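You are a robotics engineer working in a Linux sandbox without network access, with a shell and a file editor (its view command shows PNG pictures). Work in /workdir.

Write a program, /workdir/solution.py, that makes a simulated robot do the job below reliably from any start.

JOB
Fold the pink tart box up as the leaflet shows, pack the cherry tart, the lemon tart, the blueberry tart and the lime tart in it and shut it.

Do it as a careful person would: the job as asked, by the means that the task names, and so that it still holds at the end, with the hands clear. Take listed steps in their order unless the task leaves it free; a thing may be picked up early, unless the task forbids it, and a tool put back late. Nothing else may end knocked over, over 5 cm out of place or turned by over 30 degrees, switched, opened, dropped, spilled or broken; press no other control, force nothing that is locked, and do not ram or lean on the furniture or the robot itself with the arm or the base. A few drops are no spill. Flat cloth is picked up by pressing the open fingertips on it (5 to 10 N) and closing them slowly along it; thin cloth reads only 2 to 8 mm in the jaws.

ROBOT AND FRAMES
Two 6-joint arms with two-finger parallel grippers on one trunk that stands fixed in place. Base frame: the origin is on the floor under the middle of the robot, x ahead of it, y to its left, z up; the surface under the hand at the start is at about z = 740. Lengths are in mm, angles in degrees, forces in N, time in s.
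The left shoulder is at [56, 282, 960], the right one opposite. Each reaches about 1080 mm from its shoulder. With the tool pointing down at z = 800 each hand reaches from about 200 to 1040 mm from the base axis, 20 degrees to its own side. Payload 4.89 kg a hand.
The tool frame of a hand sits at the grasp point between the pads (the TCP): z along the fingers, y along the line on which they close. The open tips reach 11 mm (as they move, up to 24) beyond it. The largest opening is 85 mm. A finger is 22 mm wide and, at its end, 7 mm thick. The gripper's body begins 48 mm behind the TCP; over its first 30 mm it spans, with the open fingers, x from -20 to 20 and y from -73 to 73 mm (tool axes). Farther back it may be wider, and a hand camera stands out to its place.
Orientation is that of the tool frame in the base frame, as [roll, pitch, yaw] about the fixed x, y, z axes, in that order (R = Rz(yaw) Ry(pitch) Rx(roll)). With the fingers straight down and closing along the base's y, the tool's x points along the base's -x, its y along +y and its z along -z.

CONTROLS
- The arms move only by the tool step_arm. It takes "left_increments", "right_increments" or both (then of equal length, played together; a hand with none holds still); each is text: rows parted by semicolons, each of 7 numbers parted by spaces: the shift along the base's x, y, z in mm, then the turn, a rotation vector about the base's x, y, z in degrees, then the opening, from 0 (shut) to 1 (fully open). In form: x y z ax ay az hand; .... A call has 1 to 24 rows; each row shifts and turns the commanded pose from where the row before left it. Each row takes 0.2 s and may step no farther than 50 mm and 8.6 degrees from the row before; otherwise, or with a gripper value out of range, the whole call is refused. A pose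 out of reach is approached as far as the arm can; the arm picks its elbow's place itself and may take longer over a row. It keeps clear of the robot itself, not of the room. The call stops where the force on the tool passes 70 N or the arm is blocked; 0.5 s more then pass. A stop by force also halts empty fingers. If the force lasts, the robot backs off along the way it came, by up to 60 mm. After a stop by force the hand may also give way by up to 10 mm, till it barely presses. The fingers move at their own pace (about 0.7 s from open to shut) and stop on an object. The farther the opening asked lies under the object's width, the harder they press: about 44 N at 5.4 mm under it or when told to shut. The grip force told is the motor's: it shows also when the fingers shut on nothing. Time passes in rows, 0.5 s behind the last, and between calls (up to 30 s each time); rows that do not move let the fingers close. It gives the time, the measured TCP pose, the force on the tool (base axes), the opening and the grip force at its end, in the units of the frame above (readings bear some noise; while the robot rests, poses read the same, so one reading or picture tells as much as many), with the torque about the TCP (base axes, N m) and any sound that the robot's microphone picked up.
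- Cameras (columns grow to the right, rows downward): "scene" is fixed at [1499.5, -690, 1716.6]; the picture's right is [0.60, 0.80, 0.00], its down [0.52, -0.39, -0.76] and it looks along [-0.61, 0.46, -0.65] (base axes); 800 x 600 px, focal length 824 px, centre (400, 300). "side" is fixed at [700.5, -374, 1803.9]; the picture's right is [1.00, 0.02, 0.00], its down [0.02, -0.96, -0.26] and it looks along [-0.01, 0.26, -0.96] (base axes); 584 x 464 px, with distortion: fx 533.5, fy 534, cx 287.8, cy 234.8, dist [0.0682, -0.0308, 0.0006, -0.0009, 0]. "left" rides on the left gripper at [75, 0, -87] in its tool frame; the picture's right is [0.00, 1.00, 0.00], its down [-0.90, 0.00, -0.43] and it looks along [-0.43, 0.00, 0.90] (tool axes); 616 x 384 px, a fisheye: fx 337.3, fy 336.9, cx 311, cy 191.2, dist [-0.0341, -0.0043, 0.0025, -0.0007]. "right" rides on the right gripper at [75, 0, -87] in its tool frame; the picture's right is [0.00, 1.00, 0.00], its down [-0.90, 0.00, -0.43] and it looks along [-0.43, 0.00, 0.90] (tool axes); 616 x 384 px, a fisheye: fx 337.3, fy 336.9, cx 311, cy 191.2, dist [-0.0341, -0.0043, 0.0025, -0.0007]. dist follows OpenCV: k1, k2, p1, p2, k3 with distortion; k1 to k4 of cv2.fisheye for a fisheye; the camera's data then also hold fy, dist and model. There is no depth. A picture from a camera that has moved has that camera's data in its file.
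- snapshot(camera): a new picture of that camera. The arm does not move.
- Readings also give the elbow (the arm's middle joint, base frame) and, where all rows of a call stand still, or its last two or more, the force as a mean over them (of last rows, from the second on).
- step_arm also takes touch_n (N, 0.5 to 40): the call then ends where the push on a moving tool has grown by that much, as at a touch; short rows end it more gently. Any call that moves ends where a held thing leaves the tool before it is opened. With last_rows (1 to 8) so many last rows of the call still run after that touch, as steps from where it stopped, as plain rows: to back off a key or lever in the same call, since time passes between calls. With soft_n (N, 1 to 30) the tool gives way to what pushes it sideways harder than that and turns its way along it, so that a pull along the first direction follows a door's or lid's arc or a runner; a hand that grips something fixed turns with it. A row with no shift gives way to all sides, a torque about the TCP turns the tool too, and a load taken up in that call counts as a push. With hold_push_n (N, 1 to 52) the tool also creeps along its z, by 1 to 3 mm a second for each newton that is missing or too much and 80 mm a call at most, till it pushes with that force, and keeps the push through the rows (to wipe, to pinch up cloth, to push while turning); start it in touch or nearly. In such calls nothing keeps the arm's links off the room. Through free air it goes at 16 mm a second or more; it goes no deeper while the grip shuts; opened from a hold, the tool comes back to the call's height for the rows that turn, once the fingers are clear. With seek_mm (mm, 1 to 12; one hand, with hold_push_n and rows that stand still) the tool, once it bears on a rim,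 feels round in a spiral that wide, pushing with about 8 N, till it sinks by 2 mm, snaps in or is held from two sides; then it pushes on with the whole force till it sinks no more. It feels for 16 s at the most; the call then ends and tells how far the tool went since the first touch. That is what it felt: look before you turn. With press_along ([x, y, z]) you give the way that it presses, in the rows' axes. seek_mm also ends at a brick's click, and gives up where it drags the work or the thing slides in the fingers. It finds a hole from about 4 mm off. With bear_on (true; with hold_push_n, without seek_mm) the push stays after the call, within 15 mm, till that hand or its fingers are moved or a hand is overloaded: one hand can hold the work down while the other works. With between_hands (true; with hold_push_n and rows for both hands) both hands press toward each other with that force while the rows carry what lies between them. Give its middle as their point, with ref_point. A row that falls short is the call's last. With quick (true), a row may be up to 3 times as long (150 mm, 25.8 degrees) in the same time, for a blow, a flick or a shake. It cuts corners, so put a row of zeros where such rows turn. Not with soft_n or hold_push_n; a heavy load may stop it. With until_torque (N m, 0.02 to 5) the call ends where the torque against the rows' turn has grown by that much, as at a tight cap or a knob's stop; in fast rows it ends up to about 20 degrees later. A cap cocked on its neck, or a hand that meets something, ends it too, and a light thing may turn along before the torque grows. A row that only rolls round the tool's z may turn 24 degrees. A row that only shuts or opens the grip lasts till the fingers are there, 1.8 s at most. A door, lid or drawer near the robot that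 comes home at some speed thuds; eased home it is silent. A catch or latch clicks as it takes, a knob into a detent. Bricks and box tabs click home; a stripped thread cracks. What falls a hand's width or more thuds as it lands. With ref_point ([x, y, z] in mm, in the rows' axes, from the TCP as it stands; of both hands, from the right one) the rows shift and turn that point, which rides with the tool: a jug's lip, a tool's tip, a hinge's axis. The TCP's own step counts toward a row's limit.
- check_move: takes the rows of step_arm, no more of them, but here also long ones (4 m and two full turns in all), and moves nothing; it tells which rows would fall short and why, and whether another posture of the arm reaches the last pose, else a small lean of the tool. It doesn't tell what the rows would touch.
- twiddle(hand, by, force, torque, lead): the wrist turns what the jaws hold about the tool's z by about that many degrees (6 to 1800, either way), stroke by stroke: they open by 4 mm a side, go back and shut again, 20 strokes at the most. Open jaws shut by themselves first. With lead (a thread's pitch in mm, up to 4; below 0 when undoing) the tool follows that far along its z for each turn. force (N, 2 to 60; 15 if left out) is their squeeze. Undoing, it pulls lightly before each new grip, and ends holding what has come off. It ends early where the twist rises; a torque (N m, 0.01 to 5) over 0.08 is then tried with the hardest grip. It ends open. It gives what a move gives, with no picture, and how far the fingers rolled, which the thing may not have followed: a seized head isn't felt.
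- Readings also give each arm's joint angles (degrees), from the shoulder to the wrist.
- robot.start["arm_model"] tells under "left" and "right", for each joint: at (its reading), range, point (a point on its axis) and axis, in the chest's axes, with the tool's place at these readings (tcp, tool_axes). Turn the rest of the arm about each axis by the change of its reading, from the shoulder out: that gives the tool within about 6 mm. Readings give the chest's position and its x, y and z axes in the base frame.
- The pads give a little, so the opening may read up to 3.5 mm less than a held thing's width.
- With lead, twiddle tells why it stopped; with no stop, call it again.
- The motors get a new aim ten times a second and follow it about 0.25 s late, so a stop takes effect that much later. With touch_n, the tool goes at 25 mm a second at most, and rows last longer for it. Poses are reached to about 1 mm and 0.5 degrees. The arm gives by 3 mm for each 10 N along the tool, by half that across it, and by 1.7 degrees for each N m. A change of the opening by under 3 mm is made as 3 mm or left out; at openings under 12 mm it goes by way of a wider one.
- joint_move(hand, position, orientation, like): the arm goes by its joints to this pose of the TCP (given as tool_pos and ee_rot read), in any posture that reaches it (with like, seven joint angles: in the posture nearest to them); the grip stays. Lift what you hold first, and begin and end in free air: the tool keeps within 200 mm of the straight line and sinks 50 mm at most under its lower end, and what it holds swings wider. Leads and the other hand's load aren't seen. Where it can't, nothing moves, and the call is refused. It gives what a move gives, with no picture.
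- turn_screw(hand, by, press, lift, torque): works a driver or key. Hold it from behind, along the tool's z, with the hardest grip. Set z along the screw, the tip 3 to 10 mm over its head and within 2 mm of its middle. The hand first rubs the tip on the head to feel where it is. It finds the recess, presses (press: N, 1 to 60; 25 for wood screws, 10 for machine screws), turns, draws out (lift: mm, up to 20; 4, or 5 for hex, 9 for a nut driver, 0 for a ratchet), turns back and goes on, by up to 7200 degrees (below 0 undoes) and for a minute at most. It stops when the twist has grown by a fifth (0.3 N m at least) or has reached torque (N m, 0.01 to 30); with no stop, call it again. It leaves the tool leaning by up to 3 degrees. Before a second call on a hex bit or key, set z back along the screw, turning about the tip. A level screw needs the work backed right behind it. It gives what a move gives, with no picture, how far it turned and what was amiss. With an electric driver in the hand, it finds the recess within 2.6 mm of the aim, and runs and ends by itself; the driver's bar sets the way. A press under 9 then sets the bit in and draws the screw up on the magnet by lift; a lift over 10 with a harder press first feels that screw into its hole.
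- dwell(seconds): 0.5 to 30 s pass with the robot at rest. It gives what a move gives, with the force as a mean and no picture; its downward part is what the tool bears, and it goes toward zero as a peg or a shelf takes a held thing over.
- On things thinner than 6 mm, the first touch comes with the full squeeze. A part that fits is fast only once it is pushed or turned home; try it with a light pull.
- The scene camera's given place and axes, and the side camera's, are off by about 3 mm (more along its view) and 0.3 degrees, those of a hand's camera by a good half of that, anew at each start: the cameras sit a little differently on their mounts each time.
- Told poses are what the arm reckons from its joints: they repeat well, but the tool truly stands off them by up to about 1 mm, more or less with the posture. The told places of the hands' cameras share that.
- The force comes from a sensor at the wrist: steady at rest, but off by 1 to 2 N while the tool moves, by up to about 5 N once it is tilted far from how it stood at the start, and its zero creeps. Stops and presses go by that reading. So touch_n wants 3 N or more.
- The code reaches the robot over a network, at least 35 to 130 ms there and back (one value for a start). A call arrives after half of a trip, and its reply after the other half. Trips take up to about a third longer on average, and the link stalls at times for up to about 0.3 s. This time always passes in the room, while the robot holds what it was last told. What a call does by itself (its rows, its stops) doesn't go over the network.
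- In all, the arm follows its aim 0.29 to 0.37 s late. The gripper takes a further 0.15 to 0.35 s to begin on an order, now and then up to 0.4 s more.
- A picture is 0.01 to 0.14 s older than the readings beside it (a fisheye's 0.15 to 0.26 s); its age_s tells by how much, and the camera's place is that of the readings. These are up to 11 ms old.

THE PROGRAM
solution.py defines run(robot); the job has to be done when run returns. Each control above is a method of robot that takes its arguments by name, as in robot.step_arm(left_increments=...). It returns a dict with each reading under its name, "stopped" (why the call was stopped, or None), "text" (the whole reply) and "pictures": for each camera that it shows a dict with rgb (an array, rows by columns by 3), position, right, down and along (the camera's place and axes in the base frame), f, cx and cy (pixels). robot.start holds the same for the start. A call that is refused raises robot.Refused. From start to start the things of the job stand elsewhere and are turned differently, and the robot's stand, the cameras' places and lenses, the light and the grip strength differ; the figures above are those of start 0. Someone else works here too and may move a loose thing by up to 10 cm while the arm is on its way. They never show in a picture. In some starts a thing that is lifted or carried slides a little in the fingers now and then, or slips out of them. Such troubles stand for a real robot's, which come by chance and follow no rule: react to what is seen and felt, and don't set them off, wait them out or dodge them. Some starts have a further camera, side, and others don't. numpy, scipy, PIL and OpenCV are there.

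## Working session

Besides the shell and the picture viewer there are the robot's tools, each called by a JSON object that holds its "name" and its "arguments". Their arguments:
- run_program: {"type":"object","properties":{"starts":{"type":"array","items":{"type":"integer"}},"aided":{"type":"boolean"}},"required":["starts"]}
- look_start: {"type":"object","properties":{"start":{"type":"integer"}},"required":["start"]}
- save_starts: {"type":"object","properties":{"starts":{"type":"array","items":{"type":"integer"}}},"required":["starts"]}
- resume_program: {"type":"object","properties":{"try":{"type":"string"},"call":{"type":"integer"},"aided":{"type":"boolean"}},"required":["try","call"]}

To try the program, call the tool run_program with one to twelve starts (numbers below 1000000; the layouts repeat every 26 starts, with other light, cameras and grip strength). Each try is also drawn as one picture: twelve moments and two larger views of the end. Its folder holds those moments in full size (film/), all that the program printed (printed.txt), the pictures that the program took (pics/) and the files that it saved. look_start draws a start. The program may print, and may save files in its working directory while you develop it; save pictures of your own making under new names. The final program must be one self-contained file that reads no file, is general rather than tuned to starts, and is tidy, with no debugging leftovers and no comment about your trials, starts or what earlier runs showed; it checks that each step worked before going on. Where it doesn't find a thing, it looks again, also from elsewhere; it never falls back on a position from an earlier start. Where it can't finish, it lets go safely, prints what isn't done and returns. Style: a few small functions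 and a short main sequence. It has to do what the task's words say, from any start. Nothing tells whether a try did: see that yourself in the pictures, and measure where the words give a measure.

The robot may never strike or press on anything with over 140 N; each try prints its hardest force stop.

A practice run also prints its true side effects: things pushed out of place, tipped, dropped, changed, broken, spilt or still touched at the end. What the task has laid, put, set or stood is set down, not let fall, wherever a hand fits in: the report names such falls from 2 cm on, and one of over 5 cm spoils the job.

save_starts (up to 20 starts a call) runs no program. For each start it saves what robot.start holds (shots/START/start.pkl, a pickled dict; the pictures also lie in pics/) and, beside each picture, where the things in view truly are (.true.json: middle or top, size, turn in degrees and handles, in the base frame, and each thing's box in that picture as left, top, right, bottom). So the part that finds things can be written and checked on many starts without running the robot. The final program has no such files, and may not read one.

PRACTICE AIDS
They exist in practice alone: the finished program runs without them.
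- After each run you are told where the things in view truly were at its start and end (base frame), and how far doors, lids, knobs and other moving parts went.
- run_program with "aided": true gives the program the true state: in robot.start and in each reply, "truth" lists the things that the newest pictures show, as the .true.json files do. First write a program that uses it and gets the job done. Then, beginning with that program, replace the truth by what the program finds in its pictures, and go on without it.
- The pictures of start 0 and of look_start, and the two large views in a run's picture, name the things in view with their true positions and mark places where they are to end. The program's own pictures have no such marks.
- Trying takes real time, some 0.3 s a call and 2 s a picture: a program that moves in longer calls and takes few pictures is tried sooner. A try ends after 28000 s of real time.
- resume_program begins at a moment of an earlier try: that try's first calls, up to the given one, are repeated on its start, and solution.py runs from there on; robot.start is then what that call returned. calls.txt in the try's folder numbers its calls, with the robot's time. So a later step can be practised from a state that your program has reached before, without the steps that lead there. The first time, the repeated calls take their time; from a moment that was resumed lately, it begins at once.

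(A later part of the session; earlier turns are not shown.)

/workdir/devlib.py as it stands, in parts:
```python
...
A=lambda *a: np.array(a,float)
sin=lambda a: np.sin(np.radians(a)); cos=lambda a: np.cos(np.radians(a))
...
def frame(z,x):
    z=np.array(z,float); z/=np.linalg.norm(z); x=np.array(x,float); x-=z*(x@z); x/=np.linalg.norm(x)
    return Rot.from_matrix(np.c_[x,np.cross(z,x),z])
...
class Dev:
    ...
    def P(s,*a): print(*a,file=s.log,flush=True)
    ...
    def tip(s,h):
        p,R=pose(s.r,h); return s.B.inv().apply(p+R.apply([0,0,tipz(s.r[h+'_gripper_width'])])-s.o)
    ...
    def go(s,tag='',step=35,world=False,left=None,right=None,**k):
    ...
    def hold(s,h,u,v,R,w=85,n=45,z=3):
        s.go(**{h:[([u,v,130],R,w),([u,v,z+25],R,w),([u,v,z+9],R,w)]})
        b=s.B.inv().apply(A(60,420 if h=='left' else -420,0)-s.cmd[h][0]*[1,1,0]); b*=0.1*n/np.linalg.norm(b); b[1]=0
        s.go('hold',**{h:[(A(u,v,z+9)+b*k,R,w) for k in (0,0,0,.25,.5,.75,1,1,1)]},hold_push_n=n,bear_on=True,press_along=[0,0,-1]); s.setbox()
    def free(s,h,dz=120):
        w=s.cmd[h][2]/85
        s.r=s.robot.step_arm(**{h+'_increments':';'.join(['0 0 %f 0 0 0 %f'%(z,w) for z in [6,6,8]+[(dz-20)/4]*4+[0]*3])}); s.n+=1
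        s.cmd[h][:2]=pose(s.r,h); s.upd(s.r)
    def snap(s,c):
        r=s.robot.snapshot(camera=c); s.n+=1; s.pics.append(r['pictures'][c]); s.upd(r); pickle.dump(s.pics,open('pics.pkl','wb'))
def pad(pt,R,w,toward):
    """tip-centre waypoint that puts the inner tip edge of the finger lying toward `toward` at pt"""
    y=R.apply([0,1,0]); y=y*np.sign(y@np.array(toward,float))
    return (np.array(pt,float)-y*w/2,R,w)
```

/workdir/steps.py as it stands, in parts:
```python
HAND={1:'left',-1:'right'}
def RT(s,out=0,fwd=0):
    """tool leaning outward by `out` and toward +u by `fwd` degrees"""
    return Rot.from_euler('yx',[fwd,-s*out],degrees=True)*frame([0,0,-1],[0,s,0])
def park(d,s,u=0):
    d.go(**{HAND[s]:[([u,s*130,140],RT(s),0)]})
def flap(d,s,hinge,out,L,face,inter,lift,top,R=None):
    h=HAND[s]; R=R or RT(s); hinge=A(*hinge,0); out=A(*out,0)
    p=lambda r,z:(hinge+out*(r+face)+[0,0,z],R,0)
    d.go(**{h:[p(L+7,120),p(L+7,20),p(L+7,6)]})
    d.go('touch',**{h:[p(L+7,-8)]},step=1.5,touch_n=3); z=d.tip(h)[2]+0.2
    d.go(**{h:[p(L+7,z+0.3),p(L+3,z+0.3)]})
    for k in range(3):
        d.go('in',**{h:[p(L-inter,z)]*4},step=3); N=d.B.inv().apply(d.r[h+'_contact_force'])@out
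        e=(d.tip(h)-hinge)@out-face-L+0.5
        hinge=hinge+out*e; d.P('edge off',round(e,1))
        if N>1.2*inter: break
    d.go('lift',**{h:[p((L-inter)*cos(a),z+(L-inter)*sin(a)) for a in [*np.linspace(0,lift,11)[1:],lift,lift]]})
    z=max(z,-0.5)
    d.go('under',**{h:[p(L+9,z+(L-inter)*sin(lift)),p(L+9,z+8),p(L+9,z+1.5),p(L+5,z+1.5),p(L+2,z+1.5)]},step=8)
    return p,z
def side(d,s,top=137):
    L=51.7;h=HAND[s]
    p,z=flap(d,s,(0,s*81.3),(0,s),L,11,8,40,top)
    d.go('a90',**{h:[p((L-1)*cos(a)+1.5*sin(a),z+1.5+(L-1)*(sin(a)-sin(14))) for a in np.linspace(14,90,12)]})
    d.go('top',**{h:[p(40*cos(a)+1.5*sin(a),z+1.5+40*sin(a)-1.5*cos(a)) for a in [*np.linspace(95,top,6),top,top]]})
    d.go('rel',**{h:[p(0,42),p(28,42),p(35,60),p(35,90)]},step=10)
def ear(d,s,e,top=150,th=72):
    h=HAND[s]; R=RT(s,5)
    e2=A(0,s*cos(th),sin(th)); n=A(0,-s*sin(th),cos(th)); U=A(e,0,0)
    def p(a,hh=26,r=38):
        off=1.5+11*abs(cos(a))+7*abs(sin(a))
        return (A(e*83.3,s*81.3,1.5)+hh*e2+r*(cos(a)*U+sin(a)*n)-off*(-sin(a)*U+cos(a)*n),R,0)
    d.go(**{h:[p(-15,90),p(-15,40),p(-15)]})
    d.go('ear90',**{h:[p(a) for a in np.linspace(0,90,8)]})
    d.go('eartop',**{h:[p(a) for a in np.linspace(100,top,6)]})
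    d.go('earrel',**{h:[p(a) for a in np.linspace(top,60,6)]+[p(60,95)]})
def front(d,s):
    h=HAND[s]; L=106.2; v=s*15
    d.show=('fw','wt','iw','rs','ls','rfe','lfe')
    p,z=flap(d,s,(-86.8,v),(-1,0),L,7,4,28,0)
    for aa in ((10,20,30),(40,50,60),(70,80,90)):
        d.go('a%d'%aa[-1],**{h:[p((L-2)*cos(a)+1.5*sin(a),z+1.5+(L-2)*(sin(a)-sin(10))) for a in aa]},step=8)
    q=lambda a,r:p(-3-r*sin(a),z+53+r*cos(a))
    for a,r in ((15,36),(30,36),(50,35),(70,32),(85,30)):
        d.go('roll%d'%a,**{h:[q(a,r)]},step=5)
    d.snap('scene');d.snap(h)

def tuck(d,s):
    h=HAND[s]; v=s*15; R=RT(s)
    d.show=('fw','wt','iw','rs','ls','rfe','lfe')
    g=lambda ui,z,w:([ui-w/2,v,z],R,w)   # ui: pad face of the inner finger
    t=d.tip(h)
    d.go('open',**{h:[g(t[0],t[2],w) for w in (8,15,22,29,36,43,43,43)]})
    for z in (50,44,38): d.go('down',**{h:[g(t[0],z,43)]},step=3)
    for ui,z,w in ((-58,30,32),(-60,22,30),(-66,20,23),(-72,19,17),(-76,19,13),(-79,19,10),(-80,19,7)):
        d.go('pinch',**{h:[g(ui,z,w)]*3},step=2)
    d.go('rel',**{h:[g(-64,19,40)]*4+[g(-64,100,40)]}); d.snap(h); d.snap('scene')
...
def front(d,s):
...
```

```bash
cd /workdir && ./L
```

```text
/workdir/runs/015_start13
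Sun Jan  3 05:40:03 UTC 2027
55 touch r[-164.9 -15.0 3.1] w70/0 F[-0 -1 1] | 0 0 1 -90 0 lfe=74 ls=62 rfe=73 rs=64
56 in r[-155.9 -14.5 3.5] w72/3 F[-7 0 2] | 0 1 1 -90 0 lfe=74 ls=62 rfe=73 rs=64
57 lift r[-141.7 -15.2 51.1] w70/0 F[-1 -0 0] | 1 1 1 -90 0 lfe=74 ls=62 rfe=73 rs=64
58 off r[-167.6 -14.9 63.3] w70/0 F[-0 -0 -0] | 1 1 1 -90 0 lfe=74 ls=62 rfe=73 rs=64
59 under r[-202.1 -14.9 1.6] w0/16 F[-0 0 1] | 1 1 1 -90 0 lfe=74 ls=62 rfe=73 rs=64
60 a30 r[-187.2 -15.1 36.0] w0/16 F[-10 -2 2] | 1 1 1 -90 0 fw=6 iw=14 lfe=74 ls=62 rfe=73 rs=64 wt=15
61 a60 r[-147.0 -15.2 74.1] w0/16 F[-1 -1 0] | 1 1 1 -90 0 lfe=74 ls=62 rfe=73 rs=64 wt=7
62 a90 r[-94.6 -15.0 88.3] w0/16 F[-1 -1 0] | 1 1 1 -90 0 lfe=74 ls=62 rfe=73 rs=64 wt=7
63 roll15 r[-81.5 -14.9 88.2] w0/15 F[-1 -0 1] | 1 1 1 -90 0 lfe=74 ls=62 rfe=73 rs=64 wt=7
64 roll30 r[-73.1 -14.6 84.9] w0/16 F[-0 -0 0] | 1 1 1 -90 0 lfe=74 ls=62 rfe=73 rs=64 wt=7
65 roll50 r[-63.7 -14.8 76.2] w0/16 F[-1 -0 1] | 1 1 1 -90 0 lfe=74 ls=62 rfe=73 rs=64 wt=7
66 roll70 r[-60.5 -14.8 64.1] w0/16 F[-0 -1 0] | 1 1 1 -90 0 lfe=74 ls=62 rfe=73 rs=64 wt=7
67 roll85 r[-60.7 -15.1 56.0] w0/16 F[-1 -0 1] | 1 1 1 -90 0 lfe=74 ls=62 rfe=73 rs=64 wt=7
70 open r[-82.5 -14.7 56.5] w43/0 F[0 -0 1] | 1 1 1 -90 0 lfe=74 ls=62 rfe=73 rs=64 wt=7
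71 down r[-83.2 -15.0 50.1] w43/0 F[-0 -1 1] | 1 1 1 -90 0 lfe=74 ls=62 rfe=73 rs=64 wt=7
72 down r[-83.1 -14.2 44.6] w43/0 F[0 -1 1] | 1 1 1 -90 0 lfe=74 ls=62 rfe=73 rs=64 wt=7
73 down r[-82.9 -14.6 38.8] w43/0 F[-0 -1 1] | 1 1 1 -90 0 lfe=74 ls=62 rfe=73 rs=64 wt=7
74 pinch r[-75.1 -14.9 30.5] w31/0 F[-0 -1 0] | 1 1 1 -90 0 lfe=74 ls=62 rfe=73 rs=64 wt=7
75 pinch r[-75.6 -14.9 22.1] w31/0 F[-1 -1 1] | 1 1 1 -90 0 lfe=74 ls=62 rfe=73 rs=64 wt=7
76 pinch r[-77.7 -14.4 20.3] w23/0 F[-0 -1 0] | 1 1 1 -90 0 lfe=74 ls=62 rfe=73 rs=64 wt=7
77 pinch r[-80.5 -14.9 19.1] w17/0 F[0 -1 0] | 1 1 1 -90 0 lfe=74 ls=62 rfe=73 rs=64 wt=7
78 pinch r[-82.9 -14.1 18.9] w13/0 F[-0 -1 0] | 1 1 1 -90 0 lfe=74 ls=62 rfe=73 rs=64 wt=7
79 pinch r[-84.4 -15.2 19.1] w10/0 F[0 -1 0] | 1 1 1 -90 0 lfe=74 ls=62 rfe=73 rs=64 wt=7
80 pinch r[-83.2 -15.0 19.0] w8/0 F[-0 -1 0] | 1 1 1 -90 0 lfe=74 ls=62 rfe=73 rs=64 wt=7
81 rel r[-84.6 -14.4 100.6] w40/0 F[-0 -1 0] | 1 1 1 -90 0 lfe=74 ls=62 rfe=73 rs=64 wt=7
```

```bash
cd /workdir && cat > exp.py <<'E'
def chain(d):
    a=[d.T[n]['now'] for n in ('front wall','wall top','inner wall')]; c=np.cumsum(a); l=A(50.7,6.3,49.2)
    return a,round(l@cos(c),1),round(l@sin(c),1)
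def run(robot):
    d=Dev(robot); d.n=52; d.show=('fw',)
    d.snap('right')
    RX=lambda a: frame([sin(a),0,-cos(a)],[-1,0,0])
    RB=lambda a: frame([sin(a),0,-cos(a)],[0,-1,0])
    cases={'x':lambda u,z:([u-11,-10,z],RX(0),0),'back':lambda u,z:([u-5.5,-10,z],RB(0),0),'back12':lambda u,z:([u-5.5,-10,z],RB(12),0),
      'pad40':lambda u,z:([u+20,-10,z+20*sin(10)],RB(10),40),'pad85':lambda u,z:([u+42,-10,z+42.5*sin(10)],RB(10),85)}
    for n,p in cases.items():
        d.go(right=[p(-205,40),p(-205,40),p(-205,40),p(-205,40),p(-200,6)])
        d.go(right=[p(-200,-5)],step=1.5,touch_n=4); z=d.tip('right')[2]-p(0,0)[0][2]
        for inter in (3.5,5.5,7):
            d.go(right=[p(-200,z+0.5),p(-197,z+0.3)]+[p(-192+inter,z+0.1)]*4,step=3); F=d.r['right_contact_force']; t=d.tip('right'); c0=chain(d)
            d.go(right=[p(-192+inter+k*k/212,z+k) for k in (3,6,10,10)]); d.P(n,inter,F,c0[2],'->',d.r['right_contact_force'],chain(d))
            d.go(right=[p(-200,z+10)]*3,step=4); d.P('   rest',chain(d))
        d.go(right=[p(-205,40)])
E
cat devlib.py steps.py exp.py > solution.py
```

```text
(no output)
```

{"name": "resume_program", "arguments": {"try": "011_start13", "call": 52, "aided": true}}

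```text
start 13: the program ran to its end; ended at 253 s after 61 calls; force stops 0; side effects: tart box is still touched; picture: runs/016_start13/film.png
truly, at the start (base frame, mm): pink tart box middle [590.0, -87.0, 741.0], turned -91.0 degrees; cherry tart middle [318.0, -133.0, 750.0], turned -30.0 degrees; pink tart box inside top [592.0, -87.0, 743.0], turned -91.0 degrees; lemon tart middle [339.0, 32.0, 750.0], turned -57.0 degrees; blueberry tart middle [1019.0, -149.0, 750.0], turned -27.0 degrees; lime tart middle [1024.0, 45.0, 750.0], turned -154.0 degrees; box leaflet middle [700.0, 241.0, 873.0], turned -3.0 degrees; pink tart box left side middle [592.0, 20.0, 741.0], turned to -0.0 degrees (shut 90.0, open 0.0); pink tart box left back ear middle [704.0, 18.0, 741.0], turned to 0.0 degrees (shut 90.0, open 0.0); pink tart box left front ear middle [480.0, 22.0, 741.0], turned to -0.0 degrees (shut 90.0, open 0.0); pink tart box right side middle [588.0, -194.0, 741.0], turned to -0.0 degrees (shut 90.0, open 0.0); pink tart box right front ear middle [476.0, -192.0, 741.0], turned to -0.0 degrees (shut 90.0, open 0.0); pink tart box right back ear middle [700.0, -196.0, 741.0], turned to 0.0 degrees (shut 90.0, open 0.0); pink tart box front wall middle [478.0, -85.0, 741.0], turned to -0.0 degrees (shut 90.0, open 0.0); pink tart box left lid wing middle [815.0, 5.0, 741.0], turned to 0.0 degrees (shut 90.0, open 0.0); pink tart box back wall middle [702.0, -89.0, 741.0], turned to -0.0 degrees (shut 90.0, open 0.0)
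truly, at the end (base frame, mm): pink tart box middle [594.0, -138.0, 741.0], turned -89.0 degrees; cherry tart middle [318.0, -133.0, 750.0], turned -30.0 degrees; pink tart box inside top [596.0, -138.0, 743.0], turned -89.0 degrees; lemon tart middle [339.0, 32.0, 750.0], turned -57.0 degrees; blueberry tart middle [1019.0, -149.0, 750.0], turned -27.0 degrees; lime tart middle [1024.0, 45.0, 750.0], turned -154.0 degrees; pink tart box left side middle [593.0, -45.0, 764.0], turned to 62.5 degrees (shut 90.0, open 0.0); pink tart box inner wall middle [424.0, -140.0, 743.0], turned to 1.2 degrees (shut 90.0, open 0.0); pink tart box wall top middle [453.0, -140.0, 742.0], turned to 1.1 degrees (shut 90.0, open 0.0); pink tart box left back ear middle [684.0, -68.0, 777.0], turned to 73.6 degrees (shut 90.0, open 0.0); pink tart box front wall middle [482.0, -139.0, 742.0], turned to 0.4 degrees (shut 90.0, open 0.0); pink tart box right front ear middle [503.0, -207.0, 777.0], turned to 73.0 degrees (shut 90.0, open 0.0); pink tart box back wall middle [706.0, -137.0, 741.0], turned to 0.0 degrees (shut 90.0, open 0.0); pink tart box left front ear middle [502.0, -71.0, 777.0], turned to 73.9 degrees (shut 90.0, open 0.0); pink tart box right back ear middle [686.0, -205.0, 776.0], turned to 74.3 degrees (shut 90.0, open 0.0); pink tart box right side middle [595.0, -231.0, 765.0], turned to 63.9 degrees (shut 90.0, open 0.0)
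truly, parts that move: pink tart box left side turns from 90 (shut) to 0 (open) degrees: -0 at the start, -0 to 62.5 on the way, 62.5 at the end; pink tart box left back ear turns from 90 (shut) to 0 (open) degrees: 0 at the start, 0 to 73.7 on the way, 73.6 at the end; pink tart box left front ear turns from 90 (shut) to 0 (open) degrees: -0 at the start, -0 to 73.9 on the way, 73.9 at the end; pink tart box right side turns from 90 (shut) to 0 (open) degrees: -0 at the start, -0 to 63.9 on the way, 63.9 at the end; pink tart box right front ear turns from 90 (shut) to 0 (open) degrees: -0 at the start, -0 to 73 on the way, 73 at the end; pink tart box right back ear turns from 90 (shut) to 0 (open) degrees: 0 at the start, 0 to 74.3 on the way, 74.3 at the end; pink tart box front wall turns from 90 (shut) to 0 (open) degrees: -0 at the start, -0 to 4.9 on the way, 0.4 at the end; pink tart box left lid wing turns from 90 (shut) to 0 (open) degrees: 0 at the start, 0 to 0 on the way, 0 at the end
```

```bash
cd /workdir && ./L | cut -c1-170
```

```text
/workdir/runs/016_start13
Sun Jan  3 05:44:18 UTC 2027
55  r[-211.0 -9.0 -0.3] w0/15 F[-1 0 3] | 0 0 1 -90 0 
x 3.5 [-11.4, -1.6, 5.2] 0.0 -> [-10.1, -0.7, 0.5] ([2.7, 1.9, 1.6], np.float64(105.8), np.float64(8.2))
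   rest ([0.5, 1.2, 1.3], np.float64(106.1), np.float64(3.2))
x 5.5 [-14.9, 0.0, 6.0] 2.9 -> [-11.3, -0.6, 1.4] ([3.0, 3.4, 2.9], np.float64(105.4), np.float64(11.3))
   rest ([0.5, 1.1, 1.1], np.float64(106.1), np.float64(2.9))
x 7 [-15.6, -3.2, 7.2] 2.8 -> [-12.8, -0.3, 1.2] ([2.7, 3.4, 3.0], np.float64(105.5), np.float64(10.8))
   rest ([0.5, 1.0, 1.1], np.float64(106.1), np.float64(2.8))
67  r[-205.3 -10.2 -0.5] w0/16 F[0 -1 2] | 3 1 1 -90 0 
back 3.5 [-5.0, -0.6, 0.9] 2.5 -> [-2.8, -1.3, -0.7] ([4.4, 2.2, 1.8], np.float64(105.5), np.float64(11.8))
   rest ([0.1, 1.1, 1.2], np.float64(106.2), np.float64(2.3))
back 5.5 [-10.0, 0.3, 4.2] 2.3 -> [-8.0, 1.3, 0.5] ([3.6, 2.5, 2.0], np.float64(105.6), np.float64(10.8))
   rest ([0.3, 1.1, 1.2], np.float64(106.1), np.float64(2.7))
back 7 [-11.0, -1.9, 5.0] 2.7 -> [-8.9, -1.0, -0.1] ([3.2, 3.1, 2.7], np.float64(105.5), np.float64(11.2))
   rest ([0.2, 1.0, 1.2], np.float64(106.2), np.float64(2.4))
79  r[-206.4 -10.3 0.9] w0/15 F[1 -0 1] | 3 1 1 -89 0 
back12 3.5 [-3.1, -0.3, 0.9] 1.9 -> [-1.9, 0.2, 0.0] ([4.2, 2.2, 1.8], np.float64(105.5), np.float64(11.4))
   rest ([0.2, 1.1, 1.3], np.float64(106.1), np.float64(2.6))
back12 5.5 [-6.6, -0.3, 3.9] 2.5 -> [-5.7, -0.2, 0.7] ([3.8, 2.4, 2.1], np.float64(105.5), np.float64(11.1))
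   rest ([0.3, 1.1, 1.2], np.float64(106.1), np.float64(2.7))
back12 7 [-8.3, -1.6, 4.3] 2.5 -> [-7.4, 0.8, 1.2] ([3.2, 3.1, 2.8], np.float64(105.5), np.float64(11.3))
   rest ([0.5, 1.0, 1.1], np.float64(106.1), np.float64(2.8))
91  r[-180.6 -9.6 4.3] w40/0 F[0 -1 1] | 4 1 1 -89 0 
pad40 3.5 [-2.3, -1.9, 0.8] 3.0 -> [-2.4, -1.9, -0.7] ([4.8, 2.2, 1.8], np.float64(105.4), np.float64(12.5))
   rest ([0.1, 1.1, 1.3], np.float64(106.2), np.float64(2.4))
pad40 5.5 [-5.2, -0.2, 2.9] 2.3 -> [-3.7, -1.5, 0.1] ([4.2, 2.2, 1.8], np.float64(105.5), np.float64(11.4))
   rest ([0.3, 1.1, 1.3], np.float64(106.1), np.float64(2.7))
pad40 7 [-8.1, -0.5, 2.2] 2.6 -> [-7.2, -0.5, 0.6] ([4.0, 2.7, 2.3], np.float64(105.4), np.float64(12.0))
   rest ([0.3, 1.0, 1.2], np.float64(106.2), np.float64(2.6))
103  r[-158.5 -10.4 8.1] w85/0 F[0 -0 1] | 4 1 1 -89 0 
pad85 3.5 [0.1, -1.4, 0.6] 2.6 -> [-0.4, -0.8, 0.3] ([1.0, 1.0, 1.2], np.float64(106.1), np.float64(3.9))
   rest ([1.0, 1.0, 1.2], np.float64(106.1), np.float64(3.9))
pad85 5.5 [-3.9, -0.3, 1.9] 3.7 -> [-3.5, -1.7, 0.3] ([4.9, 2.4, 2.0], np.float64(105.3), np.float64(13.1))
   rest ([0.2, 1.1, 1.2], np.float64(106.2), np.float64(2.5))
pad85 7 [-6.8, 0.4, 1.5] 2.3 -> [-6.6, 0.0, 1.0] ([3.9, 2.5, 2.1], np.float64(105.5), np.float64(11.4))
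   rest ([0.4, 1.1, 1.2], np.float64(106.1), np.float64(2.8))
```

```bash
cd /workdir && python - <<'E'
s=open('steps.py').read()
i=s.index('def front(d,s):'); j=s.index('def tuck'); k=s.index('def pry')
s=s[:i]+s[j:k]+'''def front(d,s):
    h=HAND[s]; v=s*10
    d.show=('fw','wt','iw','rs','ls','rfe','lfe')
    p,z=flap(d,s,(-193+75,v),(-1,0),75,11,5,40,0,R=frame([0,0,-1],[-1,0,0]))
    p=lambda r,z,l=0:([-86.8-r-6,v,z],RT(s,0,-l),0)
    d.go('under',**{h:[p(125,30,0),p(125,30,20),p(118,z+4,20),p(105,z+4,20)]},step=12)
    for aa in ((3,10,20,30),(40,50,60),(70,80,90)):
        d.go('a%d'%aa[-1],**{h:[p(85*cos(a)+1.5*sin(a),z+2+85*sin(a),min(20,(90-a)/2)) for a in aa]},step=8)
    q=lambda a,r:p(-3-r*sin(a),z+53+r*cos(a))
    for a,r in ((15,34),(30,34),(50,34),(70,32),(85,30)):
        d.go('roll%d'%a,**{h:[q(a,r)]},step=5)
    d.snap('scene');d.snap(h)
'''
open('steps.py','w').write(s)
E
cat > exp.py <<'E'
def run(robot):
    d=Dev(robot); d.n=52
    d.P(RT(-1,0,-20).as_matrix().round(2))
    d.snap('right'); front(d,-1); tuck(d,-1)
E
cat devlib.py steps.py exp.py > solution.py; python -c "
exec(open('solution.py').read()); print(RT(-1,0,-20).as_matrix().round(2))"
```

```text
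[[ 0.   -0.94  0.34]
 [-1.    0.    0.  ]
 [ 0.   -0.34 -0.94]]
```

{"name": "resume_program", "arguments": {"try": "011_start13", "call": 52, "aided": true}}

```text
start 13: the program ran to its end; ended at 187 s after 32 calls; force stops 0; side effects: tart box is still touched; tart box inner is still touched; picture: runs/017_start13/film.png
truly, at the start (base frame, mm): pink tart box middle [590.0, -87.0, 741.0], turned -91.0 degrees; cherry tart middle [318.0, -133.0, 750.0], turned -30.0 degrees; pink tart box inside top [592.0, -87.0, 743.0], turned -91.0 degrees; lemon tart middle [339.0, 32.0, 750.0], turned -57.0 degrees; blueberry tart middle [1019.0, -149.0, 750.0], turned -27.0 degrees; lime tart middle [1024.0, 45.0, 750.0], turned -154.0 degrees; box leaflet middle [700.0, 241.0, 873.0], turned -3.0 degrees; pink tart box left side middle [592.0, 20.0, 741.0], turned to -0.0 degrees (shut 90.0, open 0.0); pink tart box left back ear middle [704.0, 18.0, 741.0], turned to 0.0 degrees (shut 90.0, open 0.0); pink tart box left front ear middle [480.0, 22.0, 741.0], turned to -0.0 degrees (shut 90.0, open 0.0); pink tart box right side middle [588.0, -194.0, 741.0], turned to -0.0 degrees (shut 90.0, open 0.0); pink tart box right front ear middle [476.0, -192.0, 741.0], turned to -0.0 degrees (shut 90.0, open 0.0); pink tart box right back ear middle [700.0, -196.0, 741.0], turned to 0.0 degrees (shut 90.0, open 0.0); pink tart box front wall middle [478.0, -85.0, 741.0], turned to -0.0 degrees (shut 90.0, open 0.0); pink tart box left lid wing middle [815.0, 5.0, 741.0], turned to 0.0 degrees (shut 90.0, open 0.0); pink tart box back wall middle [702.0, -89.0, 741.0], turned to -0.0 degrees (shut 90.0, open 0.0)
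truly, at the end (base frame, mm): pink tart box middle [597.0, -138.0, 741.0], turned -89.0 degrees; cherry tart middle [318.0, -133.0, 750.0], turned -30.0 degrees; pink tart box inside top [599.0, -137.0, 743.0], turned -89.0 degrees; lemon tart middle [339.0, 32.0, 750.0], turned -57.0 degrees; blueberry tart middle [1019.0, -149.0, 750.0], turned -27.0 degrees; lime tart middle [1024.0, 45.0, 750.0], turned -154.0 degrees; pink tart box inner wall middle [513.0, -139.0, 809.0], turned to 4.8 degrees (shut 90.0, open 0.0); pink tart box left side middle [596.0, -46.0, 765.0], turned to 68.1 degrees (shut 90.0, open 0.0); pink tart box wall top middle [492.0, -139.0, 791.0], turned to 68.4 degrees (shut 90.0, open 0.0); pink tart box left back ear middle [688.0, -71.0, 775.0], turned to 73.6 degrees (shut 90.0, open 0.0); pink tart box front wall middle [500.0, -139.0, 765.0], turned to 65.7 degrees (shut 90.0, open 0.0); pink tart box right front ear middle [511.0, -203.0, 776.0], turned to 81.7 degrees (shut 90.0, open 0.0); pink tart box left front ear middle [509.0, -75.0, 776.0], turned to 82.3 degrees (shut 90.0, open 0.0); pink tart box back wall middle [710.0, -136.0, 741.0], turned to 0.0 degrees (shut 90.0, open 0.0); pink tart box right back ear middle [689.0, -201.0, 775.0], turned to 74.2 degrees (shut 90.0, open 0.0); pink tart box right side middle [599.0, -228.0, 765.0], turned to 68.8 degrees (shut 90.0, open 0.0)
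truly, parts that move: pink tart box left side turns from 90 (shut) to 0 (open) degrees: -0 at the start, -0 to 91.9 on the way, 68.1 at the end; pink tart box left back ear turns from 90 (shut) to 0 (open) degrees: 0 at the start, 0 to 73.7 on the way, 73.6 at the end; pink tart box left front ear turns from 90 (shut) to 0 (open) degrees: -0 at the start, -0 to 139.7 on the way, 82.3 at the end; pink tart box right side turns from 90 (shut) to 0 (open) degrees: -0 at the start, -0 to 91.7 on the way, 68.8 at the end; pink tart box right front ear turns from 90 (shut) to 0 (open) degrees: -0 at the start, -0 to 134.3 on the way, 81.7 at the end; pink tart box right back ear turns from 90 (shut) to 0 (open) degrees: 0 at the start, 0 to 74.3 on the way, 74.2 at the end; pink tart box front wall turns from 90 (shut) to 0 (open) degrees: -0 at the start, -0 to 84.4 on the way, 65.7 at the end; pink tart box left lid wing turns from 90 (shut) to 0 (open) degrees: 0 at the start, 0 to 0 on the way, 0 at the end
```

```bash
cd /workdir && ./L | cut -c1-170
```

```text
/workdir/runs/017_start13
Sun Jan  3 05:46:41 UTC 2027
[[ 0.   -0.94  0.34]
 [-1.    0.    0.  ]
 [ 0.   -0.34 -0.94]]
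55 touch r[-211.2 -9.7 -0.4] w0/15 F[0 -0 2] | 0 0 1 -90 0 lfe=74 ls=62 rfe=73 rs=64
57 in r[-203.4 -10.2 -0.0] w0/11 F[-11 -2 2] | 1 1 1 -90 0 lfe=74 ls=62 rfe=73 rs=64
edge off -0.1
58 lift r[-184.4 -9.6 45.4] w0/11 F[-6 -2 2] | 1 1 1 -90 0 fw=4 iw=15 lfe=74 ls=62 rfe=73 rs=64 wt=31
59 under r[-206.5 -9.5 1.5] w0/15 F[-1 -0 1] | 1 1 1 -90 0 lfe=74 ls=62 rfe=73 rs=64 wt=10
60 under r[-198.5 -10.0 3.7] w0/15 F[-1 -0 2] | 1 1 1 -90 0 lfe=74 ls=62 rfe=73 rs=64 wt=10
61 a30 r[-169.0 -10.0 44.7] w0/15 F[-4 -0 1] | 8 2 1 -89 0 fw=10 iw=13 lfe=74 ls=62 rfe=73 rs=64 wt=29
62 a60 r[-137.8 -9.5 76.3] w0/15 F[-4 0 1] | 8 2 1 -89 0 fw=33 iw=14 lfe=74 ls=62 rfe=73 rs=64 wt=33
63 a90 r[-95.1 -9.2 87.8] w0/15 F[-2 -0 3] | 8 2 1 -89 0 fw=53 iw=14 lfe=74 ls=62 rfe=73 rs=64 wt=48
64 roll15 r[-82.0 -9.5 86.7] w0/15 F[-2 -1 3] | 8 2 1 -89 0 fw=60 iw=14 lfe=75 ls=62 rfe=75 rs=64 wt=52
65 roll30 r[-73.9 -9.6 83.0] w0/14 F[-2 1 4] | 8 2 1 -89 0 fw=63 iw=14 lfe=81 ls=62 rfe=80 rs=64 wt=58
66 roll50 r[-64.4 -9.6 76.5] w0/15 F[-2 2 6] | 8 2 1 -89 0 fw=66 iw=14 lfe=90 ls=64 rfe=89 rs=65 wt=67
67 roll70 r[-58.8 -9.4 69.9] w0/15 F[1 -0 14] | 8 2 1 -89 0 fw=74 iw=14 lfe=103 ls=65 rfe=102 rs=67 wt=68
68 roll85 r[-57.6 -9.6 65.0] w0/15 F[4 -1 22] | 8 2 1 -89 0 fw=75 iw=14 lfe=112 ls=68 rfe=110 rs=70 wt=73
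71 open r[-79.6 -14.9 67.2] w43/1 F[-0 -1 5] | 8 2 1 -89 0 fw=78 iw=11 lfe=110 ls=69 rfe=108 rs=70 wt=71
72 down r[-75.1 -14.8 60.7] w46/6 F[6 -1 21] | 8 2 1 -89 0 fw=82 iw=13 lfe=122 ls=74 rfe=120 rs=75 wt=74
73 down r[-73.0 -14.5 58.2] w48/10 F[10 -3 28] | 8 2 1 -89 0 fw=84 iw=13 lfe=129 ls=77 rfe=126 rs=78 wt=76
74 down r[-73.7 -14.6 50.8] w47/8 F[6 -2 27] | 8 2 1 -89 0 fw=83 iw=11 lfe=140 ls=92 rfe=134 rs=91 wt=89
75 pinch r[-68.5 -14.8 50.4] w38/20 F[-1 -5 46] | 8 2 1 -89 0 fw=81 iw=10 lfe=139 ls=92 rfe=133 rs=92 wt=92
76 pinch r[-76.0 -14.5 30.2] w57/5 F[-3 -1 9] | 7 2 1 -89 0 fw=68 iw=11 lfe=111 ls=87 rfe=103 rs=88 wt=95
77 pinch r[-77.9 -14.6 28.2] w57/5 F[-2 0 9] | 7 2 1 -89 0 fw=67 iw=11 lfe=108 ls=86 rfe=101 rs=88 wt=95
78 pinch r[-80.9 -14.8 26.4] w58/4 F[-1 -1 7] | 7 2 1 -89 0 fw=63 iw=11 lfe=103 ls=86 rfe=96 rs=87 wt=96
79 pinch r[-83.1 -14.8 25.5] w57/3 F[-1 -0 6] | 7 2 1 -89 0 fw=61 iw=11 lfe=101 ls=85 rfe=94 rs=87 wt=96
80 pinch r[-84.5 -14.8 25.2] w55/3 F[-0 -1 6] | 7 2 1 -89 0 fw=60 iw=11 lfe=100 ls=85 rfe=93 rs=87 wt=96
81 pinch r[-84.7 -14.8 25.3] w55/3 F[-1 -1 6] | 7 2 1 -89 0 fw=60 iw=11 lfe=100 ls=85 rfe=93 rs=87 wt=96
82 rel r[-85.4 -14.4 78.8] w42/0 F[-0 -0 1] | 7 1 1 -89 0 fw=62 iw=4 lfe=79 ls=68 rfe=77 rs=69 wt=66 stopped in row 7 (right hand): the held thing left the tool; the comm
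```

```bash
cd /workdir && cut -c1-110 runs/011_start13/calls.txt | head -12; cut -c1-200 runs/011_start13/log.txt | head -24; grep -l "top=16\|160" runs/*/solution.py 2>/dev/null; ls runs/011_start13
```

```text
1 3.1 s step_arm
2 5.7 s step_arm
3 8.2 s step_arm
4 11.0 s step_arm
5 13.8 s step_arm
6 15.7 s step_arm
7 18.3 s step_arm
8 18.4 s snapshot
9 20.9 s step_arm
10 23.8 s step_arm
11 26.0 s step_arm
12 27.5 s step_arm
3 hold l[-0.3 40.6 1.8] w86/1 F[-2 2 15] | 0 0 1 -91 0 
7 hold l[-0.1 40.0 3.2] w86/0 F[-4 -2 44] | 0 0 1 -90 0 
10 touch r[-0.7 -150.8 -6.9] w0/18 F[-0 -1 0] | 0 0 1 -90 0 
11 edge r[-0.3 -143.6 -5.7] w0/17 F[-1 -1 0] | 0 0 1 -90 0 
edge off -0.4
12 in r[-0.3 -142.7 -5.5] w0/11 F[-3 -20 4] | 0 1 1 -90 0 
13 lift r[0.1 -132.5 24.7] w0/11 F[-0 -21 9] | 1 2 1 -89 0 rs=36
14 under r[0.0 -145.5 0.4] w0/17 F[-0 -1 -0] | 1 2 1 -89 0 rs=14
15 a90 r[0.3 -94.6 39.6] w0/11 F[0 -4 2] | 1 2 1 -90 0 rs=88
16 top r[0.1 -65.0 29.8] w0/11 F[-1 -5 3] | 1 2 1 -90 0 rs=134
17 rel r[0.2 -127.5 90.4] w0/17 F[-1 -0 -0] | 1 2 1 -90 0 rs=69
22 hold r[-0.4 -40.4 3.7] w86/1 F[-2 5 46] | -1 3 1 -90 0 rs=69
24 touch l[-0.9 151.1 -1.1] w0/17 F[-0 -0 1] | 0 0 1 -90 0 rs=69
25 edge l[0.2 145.0 -0.9] w0/17 F[-0 1 -0] | 0 -1 1 -90 0 rs=69
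edge off 1.0
26 in l[0.6 142.4 -0.5] w0/11 F[0 15 4] | 0 -1 1 -90 0 rs=69
27 lift l[0.7 132.6 29.0] w0/11 F[-0 18 6] | 0 -1 1 -90 0 ls=36 rs=69
28 under l[0.2 146.7 1.2] w0/17 F[-0 1 0] | 0 -1 1 -90 0 ls=13 rs=69
29 a90 l[-0.2 95.9 40.2] w0/11 F[0 4 1] | 0 -2 1 -90 0 ls=86 rs=69
30 top l[0.2 65.4 31.2] w0/11 F[0 3 4] | 0 -2 1 -90 0 ls=132 rs=69
31 rel l[0.2 127.9 89.6] w0/17 F[0 0 0] | 0 -2 1 -90 0 ls=68 rs=69
33 ear90 l[92.0 53.0 38.1] w0/17 F[1 0 -0] | 0 -2 1 -90 0 lbe=100 ls=81 rs=69
34 eartop l[58.1 58.5 35.6] w0/18 F[1 0 0] | 0 -2 1 -90 0 lbe=144 ls=65 rs=69
35 earrel l[114.0 85.4 99.7] w0/17 F[-0 -0 0] | 0 -2 1 -90 0 lbe=74 ls=63 rs=69
runs/004_start0/solution.py
runs/005_start0/solution.py
calls.txt
film
film.png
log.txt
pics
pics.pkl
printed.txt
solution.py
```

```bash
cd /workdir && python - <<'E'
s=open('steps.py').read()
i=s.index('def ear(d,s')
s=s[:i]+'''def ear(d,s,e,top=158,th=85,a0=-55):
    h=HAND[s]; R=RT(s,5)
    e2=A(0,s*cos(th),sin(th)); n=A(0,-s*sin(th),cos(th)); U=A(e,0,0)
    def p(a,hh=26,r=38):
        off=1.5+11*abs(cos(a))+7*abs(sin(a))
        return (A(e*83.3,s*81.3,1.5)+hh*e2+r*(cos(a)*U+sin(a)*n)-off*(-sin(a)*U+cos(a)*n),R,0)
    d.go(**{h:[p(a0,90),p(a0,40),p(a0)]})
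    d.go('ear90',**{h:[p(a) for a in np.linspace(a0,90,12)]})
    d.go('eartop',**{h:[p(a) for a in np.linspace(100,top,6)]})
    d.go('earrel',**{h:[p(a) for a in np.linspace(top,60,6)]+[p(60,95)]})
def front(d,s):
    h=HAND[s]; v=s*5
    d.show=('fw','wt','iw','rs','ls','rfe','lfe')
    p,z=flap(d,s,(-193+65,v),(-1,0),65,11,5,62,0,R=frame([0,0,-1],[-1,0,0]),under=False)
    def p(r,zz,l=0,w=40):
        R=RT(s,0,-l); return pad([-86.8-r-6,v,z+zz],R,w,[1,0,0])
    d.go('under',**{h:[p(125,60),p(115,20),p(112,5)]},step=12)
    for aa in ((20,25,30,40),(50,60,72)):
        d.go('a%d'%aa[-1],**{h:[p(99*cos(a)+1.5,99*sin(a)-25) for a in aa]},step=8)
    for aa in ((75,85),(95,103)):
        d.go('b%d'%aa[-1],**{h:[p(76*cos(a)+1.5,1.5+76*sin(a)) for a in aa]},step=8)
    for a in (50,70,90,105,120,140,160,175,183):
        l=np.interp(a,[40,70,120,180],[0,20,20,0]); ui=np.interp(a,[90,180],[0,8])+30*sin(a)+np.interp(a,[60,100],[0,6])
        w=max(ui-6+1.5,0)/cos(l) if a>=90 else 36
        d.go('roll%d'%a,**{h:[p(-ui,53+30*cos(a),l,w)]*3},step=5)
    d.snap('scene');d.snap(h)
'''
s=s.replace("top,R=None):","top,R=None,under=True):").replace("    d.go('under',**{h:[p(L+9,z+(L-inter)*sin(lift)),p(L+9,z+8),p(L+9,z+1.5),p(L+5,z+1.5),p(L+2,z+1.5)]},step=8)","    d.go('under',**{h:[p(L+9,z+(L-inter)*sin(lift))]+under*[p(L+9,z+8),p(L+9,z+1.5),p(L+5,z+1.5),p(L+2,z+1.5)]},step=8)")
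s=s.replace("d.go('rel',**{h:[p(0,42),","d.go('rel',**{h:[p(-25,33),p(0,42),")
open('steps.py','w').write(s)
E
cat > exp.py <<'E'
def run(robot):
    d=Dev(robot); d.n=7
    d.go(right=[([0,-150,200],RT(-1),0)]); d.snap('right')
    side(d,-1,168); park(d,-1); d.free('left'); park(d,1); d.hold('right',0,-40,RT(-1,10)); side(d,1,168); ear(d,1,1); ear(d,1,-1); park(d,1); d.free('right'); park(d,-1)
    d.hold('left',25,45,RT(1,15),w=30); ear(d,-1,1); ear(d,-1,-1)
    d.snap('right'); front(d,-1)
E
cat devlib.py steps.py exp.py > solution.py; tail -12 runs/011_start13/solution.py
```

```text
    q=lambda a,r:p(-3-r*sin(a),z+53+r*cos(a))
    for a,r in ((15,36),(30,36),(50,35),(70,32),(85,30)):
        d.go('roll%d'%a,**{h:[q(a,r)]},step=5)
    d.snap('scene');d.snap(h)
def run(robot):
    d=Dev(robot)
    d.go(left=[([0,100,280],RT(1),85)],right=[([0,-200,280],RT(-1),0)])
    d.hold('left',0,40,RT(1),n=15); d.go(left=[([0,-15,12],RT(1),85)],step=6,hold_push_n=15,bear_on=True); d.free('left'); d.setbox()
    d.hold('left',0,40,RT(1,10)); d.snap('left'); side(d,-1); park(d,-1); d.free('left'); park(d,1)
    d.hold('right',0,-40,RT(-1,10)); side(d,1); ear(d,1,1); ear(d,1,-1); park(d,1); d.free('right'); park(d,-1)
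    d.hold('left',25,45,RT(1,15),w=30); ear(d,-1,1); ear(d,-1,-1); d.snap('scene')
    front(d,-1)
```

{"name": "resume_program", "arguments": {"try": "011_start13", "call": 7, "aided": true}}

```text
start 13: the program ran to its end; ended at 174 s after 69 calls; force stops 1, the hardest at 70 N; side effects: tart box is still touched; picture: runs/018_start13/film.png
truly, at the start (base frame, mm): pink tart box middle [590.0, -87.0, 741.0], turned -91.0 degrees; cherry tart middle [318.0, -133.0, 750.0], turned -30.0 degrees; pink tart box inside top [592.0, -87.0, 743.0], turned -91.0 degrees; lemon tart middle [339.0, 32.0, 750.0], turned -57.0 degrees; blueberry tart middle [1019.0, -149.0, 750.0], turned -27.0 degrees; lime tart middle [1024.0, 45.0, 750.0], turned -154.0 degrees; box leaflet middle [700.0, 241.0, 873.0], turned -3.0 degrees; pink tart box left side middle [592.0, 20.0, 741.0], turned to -0.0 degrees (shut 90.0, open 0.0); pink tart box left back ear middle [704.0, 18.0, 741.0], turned to 0.0 degrees (shut 90.0, open 0.0); pink tart box left front ear middle [480.0, 22.0, 741.0], turned to -0.0 degrees (shut 90.0, open 0.0); pink tart box right side middle [588.0, -194.0, 741.0], turned to -0.0 degrees (shut 90.0, open 0.0); pink tart box right front ear middle [476.0, -192.0, 741.0], turned to -0.0 degrees (shut 90.0, open 0.0); pink tart box right back ear middle [700.0, -196.0, 741.0], turned to 0.0 degrees (shut 90.0, open 0.0); pink tart box front wall middle [478.0, -85.0, 741.0], turned to -0.0 degrees (shut 90.0, open 0.0); pink tart box left lid wing middle [815.0, 5.0, 741.0], turned to 0.0 degrees (shut 90.0, open 0.0); pink tart box back wall middle [702.0, -89.0, 741.0], turned to -0.0 degrees (shut 90.0, open 0.0)
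truly, at the end (base frame, mm): pink tart box middle [597.0, -139.0, 741.0], turned -89.0 degrees; cherry tart middle [306.0, -129.0, 750.0], turned -41.0 degrees; pink tart box inside top [598.0, -139.0, 743.0], turned -89.0 degrees; lemon tart middle [339.0, 32.0, 750.0], turned -57.0 degrees; blueberry tart middle [1019.0, -149.0, 750.0], turned -27.0 degrees; lime tart middle [1024.0, 45.0, 750.0], turned -154.0 degrees; pink tart box left side middle [596.0, -50.0, 766.0], turned to 72.8 degrees (shut 90.0, open 0.0); pink tart box front wall middle [484.0, -140.0, 741.0], turned to -0.0 degrees (shut 90.0, open 0.0); pink tart box right front ear middle [508.0, -200.0, 774.0], turned to 77.4 degrees (shut 90.0, open 0.0); pink tart box wall top middle [455.0, -140.0, 742.0], turned to 13.6 degrees (shut 90.0, open 0.0); pink tart box left front ear middle [507.0, -78.0, 774.0], turned to 77.7 degrees (shut 90.0, open 0.0); pink tart box left back ear middle [684.0, -76.0, 774.0], turned to 79.8 degrees (shut 90.0, open 0.0); pink tart box inner wall middle [428.0, -140.0, 751.0], turned to 4.5 degrees (shut 90.0, open 0.0); pink tart box back wall middle [709.0, -138.0, 742.0], turned to 0.0 degrees (shut 90.0, open 0.0); pink tart box right side middle [597.0, -227.0, 766.0], turned to 74.7 degrees (shut 90.0, open 0.0); pink tart box right back ear middle [686.0, -199.0, 773.0], turned to 77.8 degrees (shut 90.0, open 0.0)
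truly, parts that move: pink tart box left side turns from 90 (shut) to 0 (open) degrees: -0 at the start, -0 to 153.7 on the way, 72.8 at the end; pink tart box left back ear turns from 90 (shut) to 0 (open) degrees: 0 at the start, -49.8 to 155.2 on the way, 79.8 at the end; pink tart box left front ear turns from 90 (shut) to 0 (open) degrees: -0 at the start, -49.9 to 151.1 on the way, 77.7 at the end; pink tart box right side turns from 90 (shut) to 0 (open) degrees: -0 at the start, -0 to 154.8 on the way, 74.7 at the end; pink tart box right front ear turns from 90 (shut) to 0 (open) degrees: -0 at the start, -53.5 to 150.4 on the way, 77.4 at the end; pink tart box right back ear turns from 90 (shut) to 0 (open) degrees: 0 at the start, -53.5 to 151.4 on the way, 77.8 at the end; pink tart box front wall turns from 90 (shut) to 0 (open) degrees: -0 at the start, -0 to 0.5 on the way, -0 at the end; pink tart box left lid wing turns from 90 (shut) to 0 (open) degrees: 0 at the start, 0 to 0 on the way, 0 at the end
```

```bash
cd /workdir && ./L | cut -c1-170
```

```text
/workdir/runs/018_start13
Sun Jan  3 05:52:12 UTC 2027
11 touch r[1.0 -150.9 -8.2] w0/17 F[-1 -1 1] | 0 0 1 -90 0 
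13 in r[1.4 -142.7 -7.8] w0/11 F[0 -21 2] | 0 1 1 -90 0 
edge off -0.8
14 lift r[1.8 -131.8 23.8] w0/11 F[-2 -22 11] | 0 2 1 -90 0 rs=38
15 under r[0.3 -145.0 0.6] w0/17 F[0 -1 1] | 0 2 1 -90 0 rs=15
16 a90 r[0.9 -93.5 39.2] w0/11 F[-0 -4 1] | 0 2 1 -90 0 rs=89
17 top r[0.9 -56.8 18.6] w0/11 F[-5 -14 20] | 1 2 1 -90 0 rbe=-54 rfe=-54 rs=155
18 rel r[0.6 -125.8 89.0] w0/17 F[1 -1 -0] | 1 2 1 -90 0 rbe=-33 rfe=-33 rs=80
23 hold r[0.2 -39.6 3.8] w86/0 F[-1 -3 45] | -1 3 1 -90 0 rbe=-33 rfe=-33 rs=80
25 touch l[-0.2 150.6 -1.0] w0/17 F[-0 0 2] | 0 0 1 -90 0 rbe=-33 rfe=-33 rs=80
27 in l[0.5 142.9 -0.7] w0/11 F[-2 18 4] | 0 0 1 -90 0 rbe=-33 rfe=-33 rs=80
edge off -0.6
28 lift l[1.4 132.7 29.5] w0/11 F[-2 23 10] | 1 -1 1 -90 0 ls=37 rbe=-33 rfe=-33 rs=80
29 under l[0.2 145.4 -0.1] w0/16 F[0 0 -0] | 1 -1 1 -90 0 ls=14 rbe=-33 rfe=-33 rs=80
30 a90 l[0.9 94.5 39.7] w0/11 F[1 4 1] | 1 -1 1 -90 0 ls=88 rbe=-33 rfe=-33 rs=80
31 top l[1.0 56.5 18.9] w0/11 F[-4 13 18] | 1 -1 1 -90 0 lbe=-50 lfe=-50 ls=154 rbe=-33 rfe=-33 rs=80
32 rel l[0.7 126.6 89.0] w0/16 F[-0 1 -0] | 1 -1 1 -90 0 lbe=-31 lfe=-31 ls=81 rbe=-33 rfe=-33 rs=80
34 ear90 l[92.1 46.0 29.6] w0/17 F[2 1 0] | 1 -1 1 -90 0 lbe=101 ls=87 rbe=-33 rfe=-33 rs=80
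35 eartop l[54.0 55.9 29.2] w0/16 F[0 -1 1] | 1 -1 1 -90 0 lbe=155 lfe=-31 ls=81 rbe=-33 rfe=-33 rs=80
36 earrel l[114.9 63.5 97.2] w0/16 F[-0 1 0] | 1 -1 1 -90 0 lbe=80 ls=81 rbe=-33 rfe=-33 rs=80
38 ear90 l[-91.9 45.5 30.3] w0/16 F[-1 1 1] | 1 -1 1 -90 0 lbe=80 lfe=100 ls=88 rbe=-33 rfe=-33 rs=80
39 eartop l[-53.5 55.6 28.8] w0/16 F[-1 0 0] | 1 -1 1 -90 0 lbe=80 lfe=151 ls=74 rbe=-33 rfe=-33 rs=80
40 earrel l[-113.4 63.3 97.1] w0/17 F[-1 -1 -0] | 1 -1 1 -90 0 lbe=80 lfe=78 ls=73 rbe=-33 rfe=-33 rs=80
45 hold l[24.8 44.7 4.1] w33/9 F[-4 4 44] | -1 -1 1 -90 0 lbe=80 lfe=78 ls=73 rbe=-33 rfe=-33 rs=80
47 ear90 r[92.3 -45.4 30.6] w0/16 F[2 -1 2] | 0 0 1 -90 0 lbe=80 lfe=78 ls=73 rbe=100 rs=88
48 eartop r[53.4 -55.7 29.1] w0/15 F[1 0 0] | 0 0 1 -90 0 lbe=80 lfe=78 ls=73 rbe=151 rfe=-33 rs=76
49 earrel r[113.5 -63.4 97.8] w0/16 F[-0 -0 -0] | 0 0 1 -90 0 lbe=80 lfe=78 ls=73 rbe=78 rs=76
51 ear90 r[-92.1 -45.0 30.2] w0/16 F[-1 -1 1] | 0 0 1 -90 0 lbe=80 lfe=78 ls=73 rbe=78 rfe=99 rs=88
52 eartop r[-53.6 -55.8 29.7] w0/15 F[-1 -0 0] | 0 0 1 -90 0 lbe=80 lfe=78 ls=73 rbe=78 rfe=150 rs=76
53 earrel r[-113.6 -63.0 97.7] w0/15 F[-0 -0 0] | 0 0 1 -90 0 lbe=80 lfe=78 ls=73 rbe=78 rfe=78 rs=75
56 touch r[-210.2 -5.6 -0.1] w0/15 F[-1 -0 0] | 0 0 1 -90 0 lfe=78 ls=73 rfe=78 rs=75
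58 in r[-203.7 -4.2 0.1] w0/11 F[-13 -2 2] | 1 0 1 -90 0 lfe=78 ls=73 rfe=78 rs=75
edge off 0.2
59 lift r[-168.1 -4.3 53.2] w0/16 F[-0 -1 0] | 1 0 1 -90 0 iw=3 lfe=78 ls=73 rfe=78 rs=75 wt=12
60 under r[-213.4 -4.9 53.1] w0/16 F[-0 -0 1] | 1 0 1 -90 0 iw=3 lfe=78 ls=73 rfe=78 rs=75 wt=12
61 stops so far: 1, the hardest at 70 N
61 under r[-225.2 -4.4 16.6] w41/0 F[1 0 4] | 1 -1 1 -90 0 iw=3 lfe=78 ls=73 rfe=78 rs=75 wt=12 stopped in row 18 (right hand): the force on the tool passed its limit at 
62 a40 r[-191.3 -4.6 37.9] w40/0 F[-1 -1 0] | 7 -1 1 -89 0 iw=4 lfe=78 ls=73 rfe=77 rs=75 wt=14
63 a72 r[-145.7 -4.6 68.1] w40/0 F[-1 -1 1] | 7 -1 1 -89 0 iw=4 lfe=78 ls=73 rfe=77 rs=75 wt=14
64 b85 r[-122.3 -4.5 76.8] w40/0 F[-1 -0 1] | 7 -1 1 -89 0 iw=4 lfe=78 ls=73 rfe=77 rs=75 wt=14
65 b103 r[-98.3 -4.6 74.6] w40/0 F[0 -1 1] | 7 -1 1 -89 0 iw=4 lfe=78 ls=73 rfe=77 rs=75 wt=14
66 roll50 r[-89.1 -4.5 69.5] w36/0 F[-1 -1 0] | 7 -1 1 -89 0 iw=4 lfe=78 ls=73 rfe=77 rs=75 wt=14
67 roll70 r[-81.6 -4.4 57.0] w36/0 F[-0 -1 1] | 7 -1 1 -89 0 iw=4 lfe=78 ls=73 rfe=77 rs=75 wt=14
68 roll90 r[-74.9 -4.6 47.2] w32/0 F[-1 -1 2] | 7 -1 1 -89 0 iw=4 lfe=78 ls=73 rfe=77 rs=75 wt=14
69 roll105 r[-73.7 -4.2 38.8] w32/0 F[-0 -0 2] | 7 -1 1 -89 0 iw=4 lfe=78 ls=73 rfe=77 rs=75 wt=14
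70 roll120 r[-75.0 -4.8 31.6] w32/0 F[-0 -1 1] | 7 -1 1 -89 0 iw=4 lfe=78 ls=73 rfe=77 rs=75 wt=14
71 roll140 r[-76.4 -4.7 26.7] w26/0 F[0 -1 0] | 7 -1 1 -89 0 iw=4 lfe=78 ls=73 rfe=77 rs=75 wt=14
72 roll160 r[-80.2 -4.9 23.2] w18/0 F[-1 -0 1] | 7 -1 1 -89 0 iw=4 lfe=78 ls=73 rfe=77 rs=75 wt=14
73 roll175 r[-83.7 -4.2 22.1] w11/0 F[-1 -1 1] | 7 -1 1 -89 0 iw=4 lfe=78 ls=73 rfe=77 rs=75 wt=14
74 roll183 r[-85.7 -4.8 22.2] w8/0 F[-0 -1 1] | 7 -1 1 -89 0 iw=4 lfe=78 ls=73 rfe=77 rs=75 wt=14
```

```bash
cd /workdir && ls runs/017_start13/film runs/017_start13/pics; tail -22 runs/017_start13/calls.txt | tr '\n' ';'
```

```text
runs/017_start13/film:
00_124s.png
01_132s.png
02_142s.png
03_142s.png
04_151s.png
05_160s.png
06_160s.png
07_170s.png
08_185s.png
09_185s.png
10_187s.png
11_187s.png

runs/017_start13/pics:
075_right.json
075_right.png
095_scene.json
095_scene.png
096_right.json
096_right.png
111_right.json
111_right.png
112_scene.json
112_scene.png
63 153.7 s step_arm;64 155.0 s step_arm;65 156.1 s step_arm;66 157.5 s step_arm;67 158.8 s step_arm;68 160.0 s step_arm;69 160.1 s snapshot;70 160.3 s snapshot;71 162.6 s step_arm;72 165.0 s step_arm;73 166.2 s step_arm;74 167.3 s step_arm;75 170.3 s step_arm;76 173.1 s step_arm;77 174.6 s step_arm;78 176.2 s step_arm;79 177.7 s step_arm;80 179.1 s step_arm;81 185.2 s step_arm;82 187.0 s step_arm;83 187.2 s snapshot;84 187.4 s snapshot;
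```

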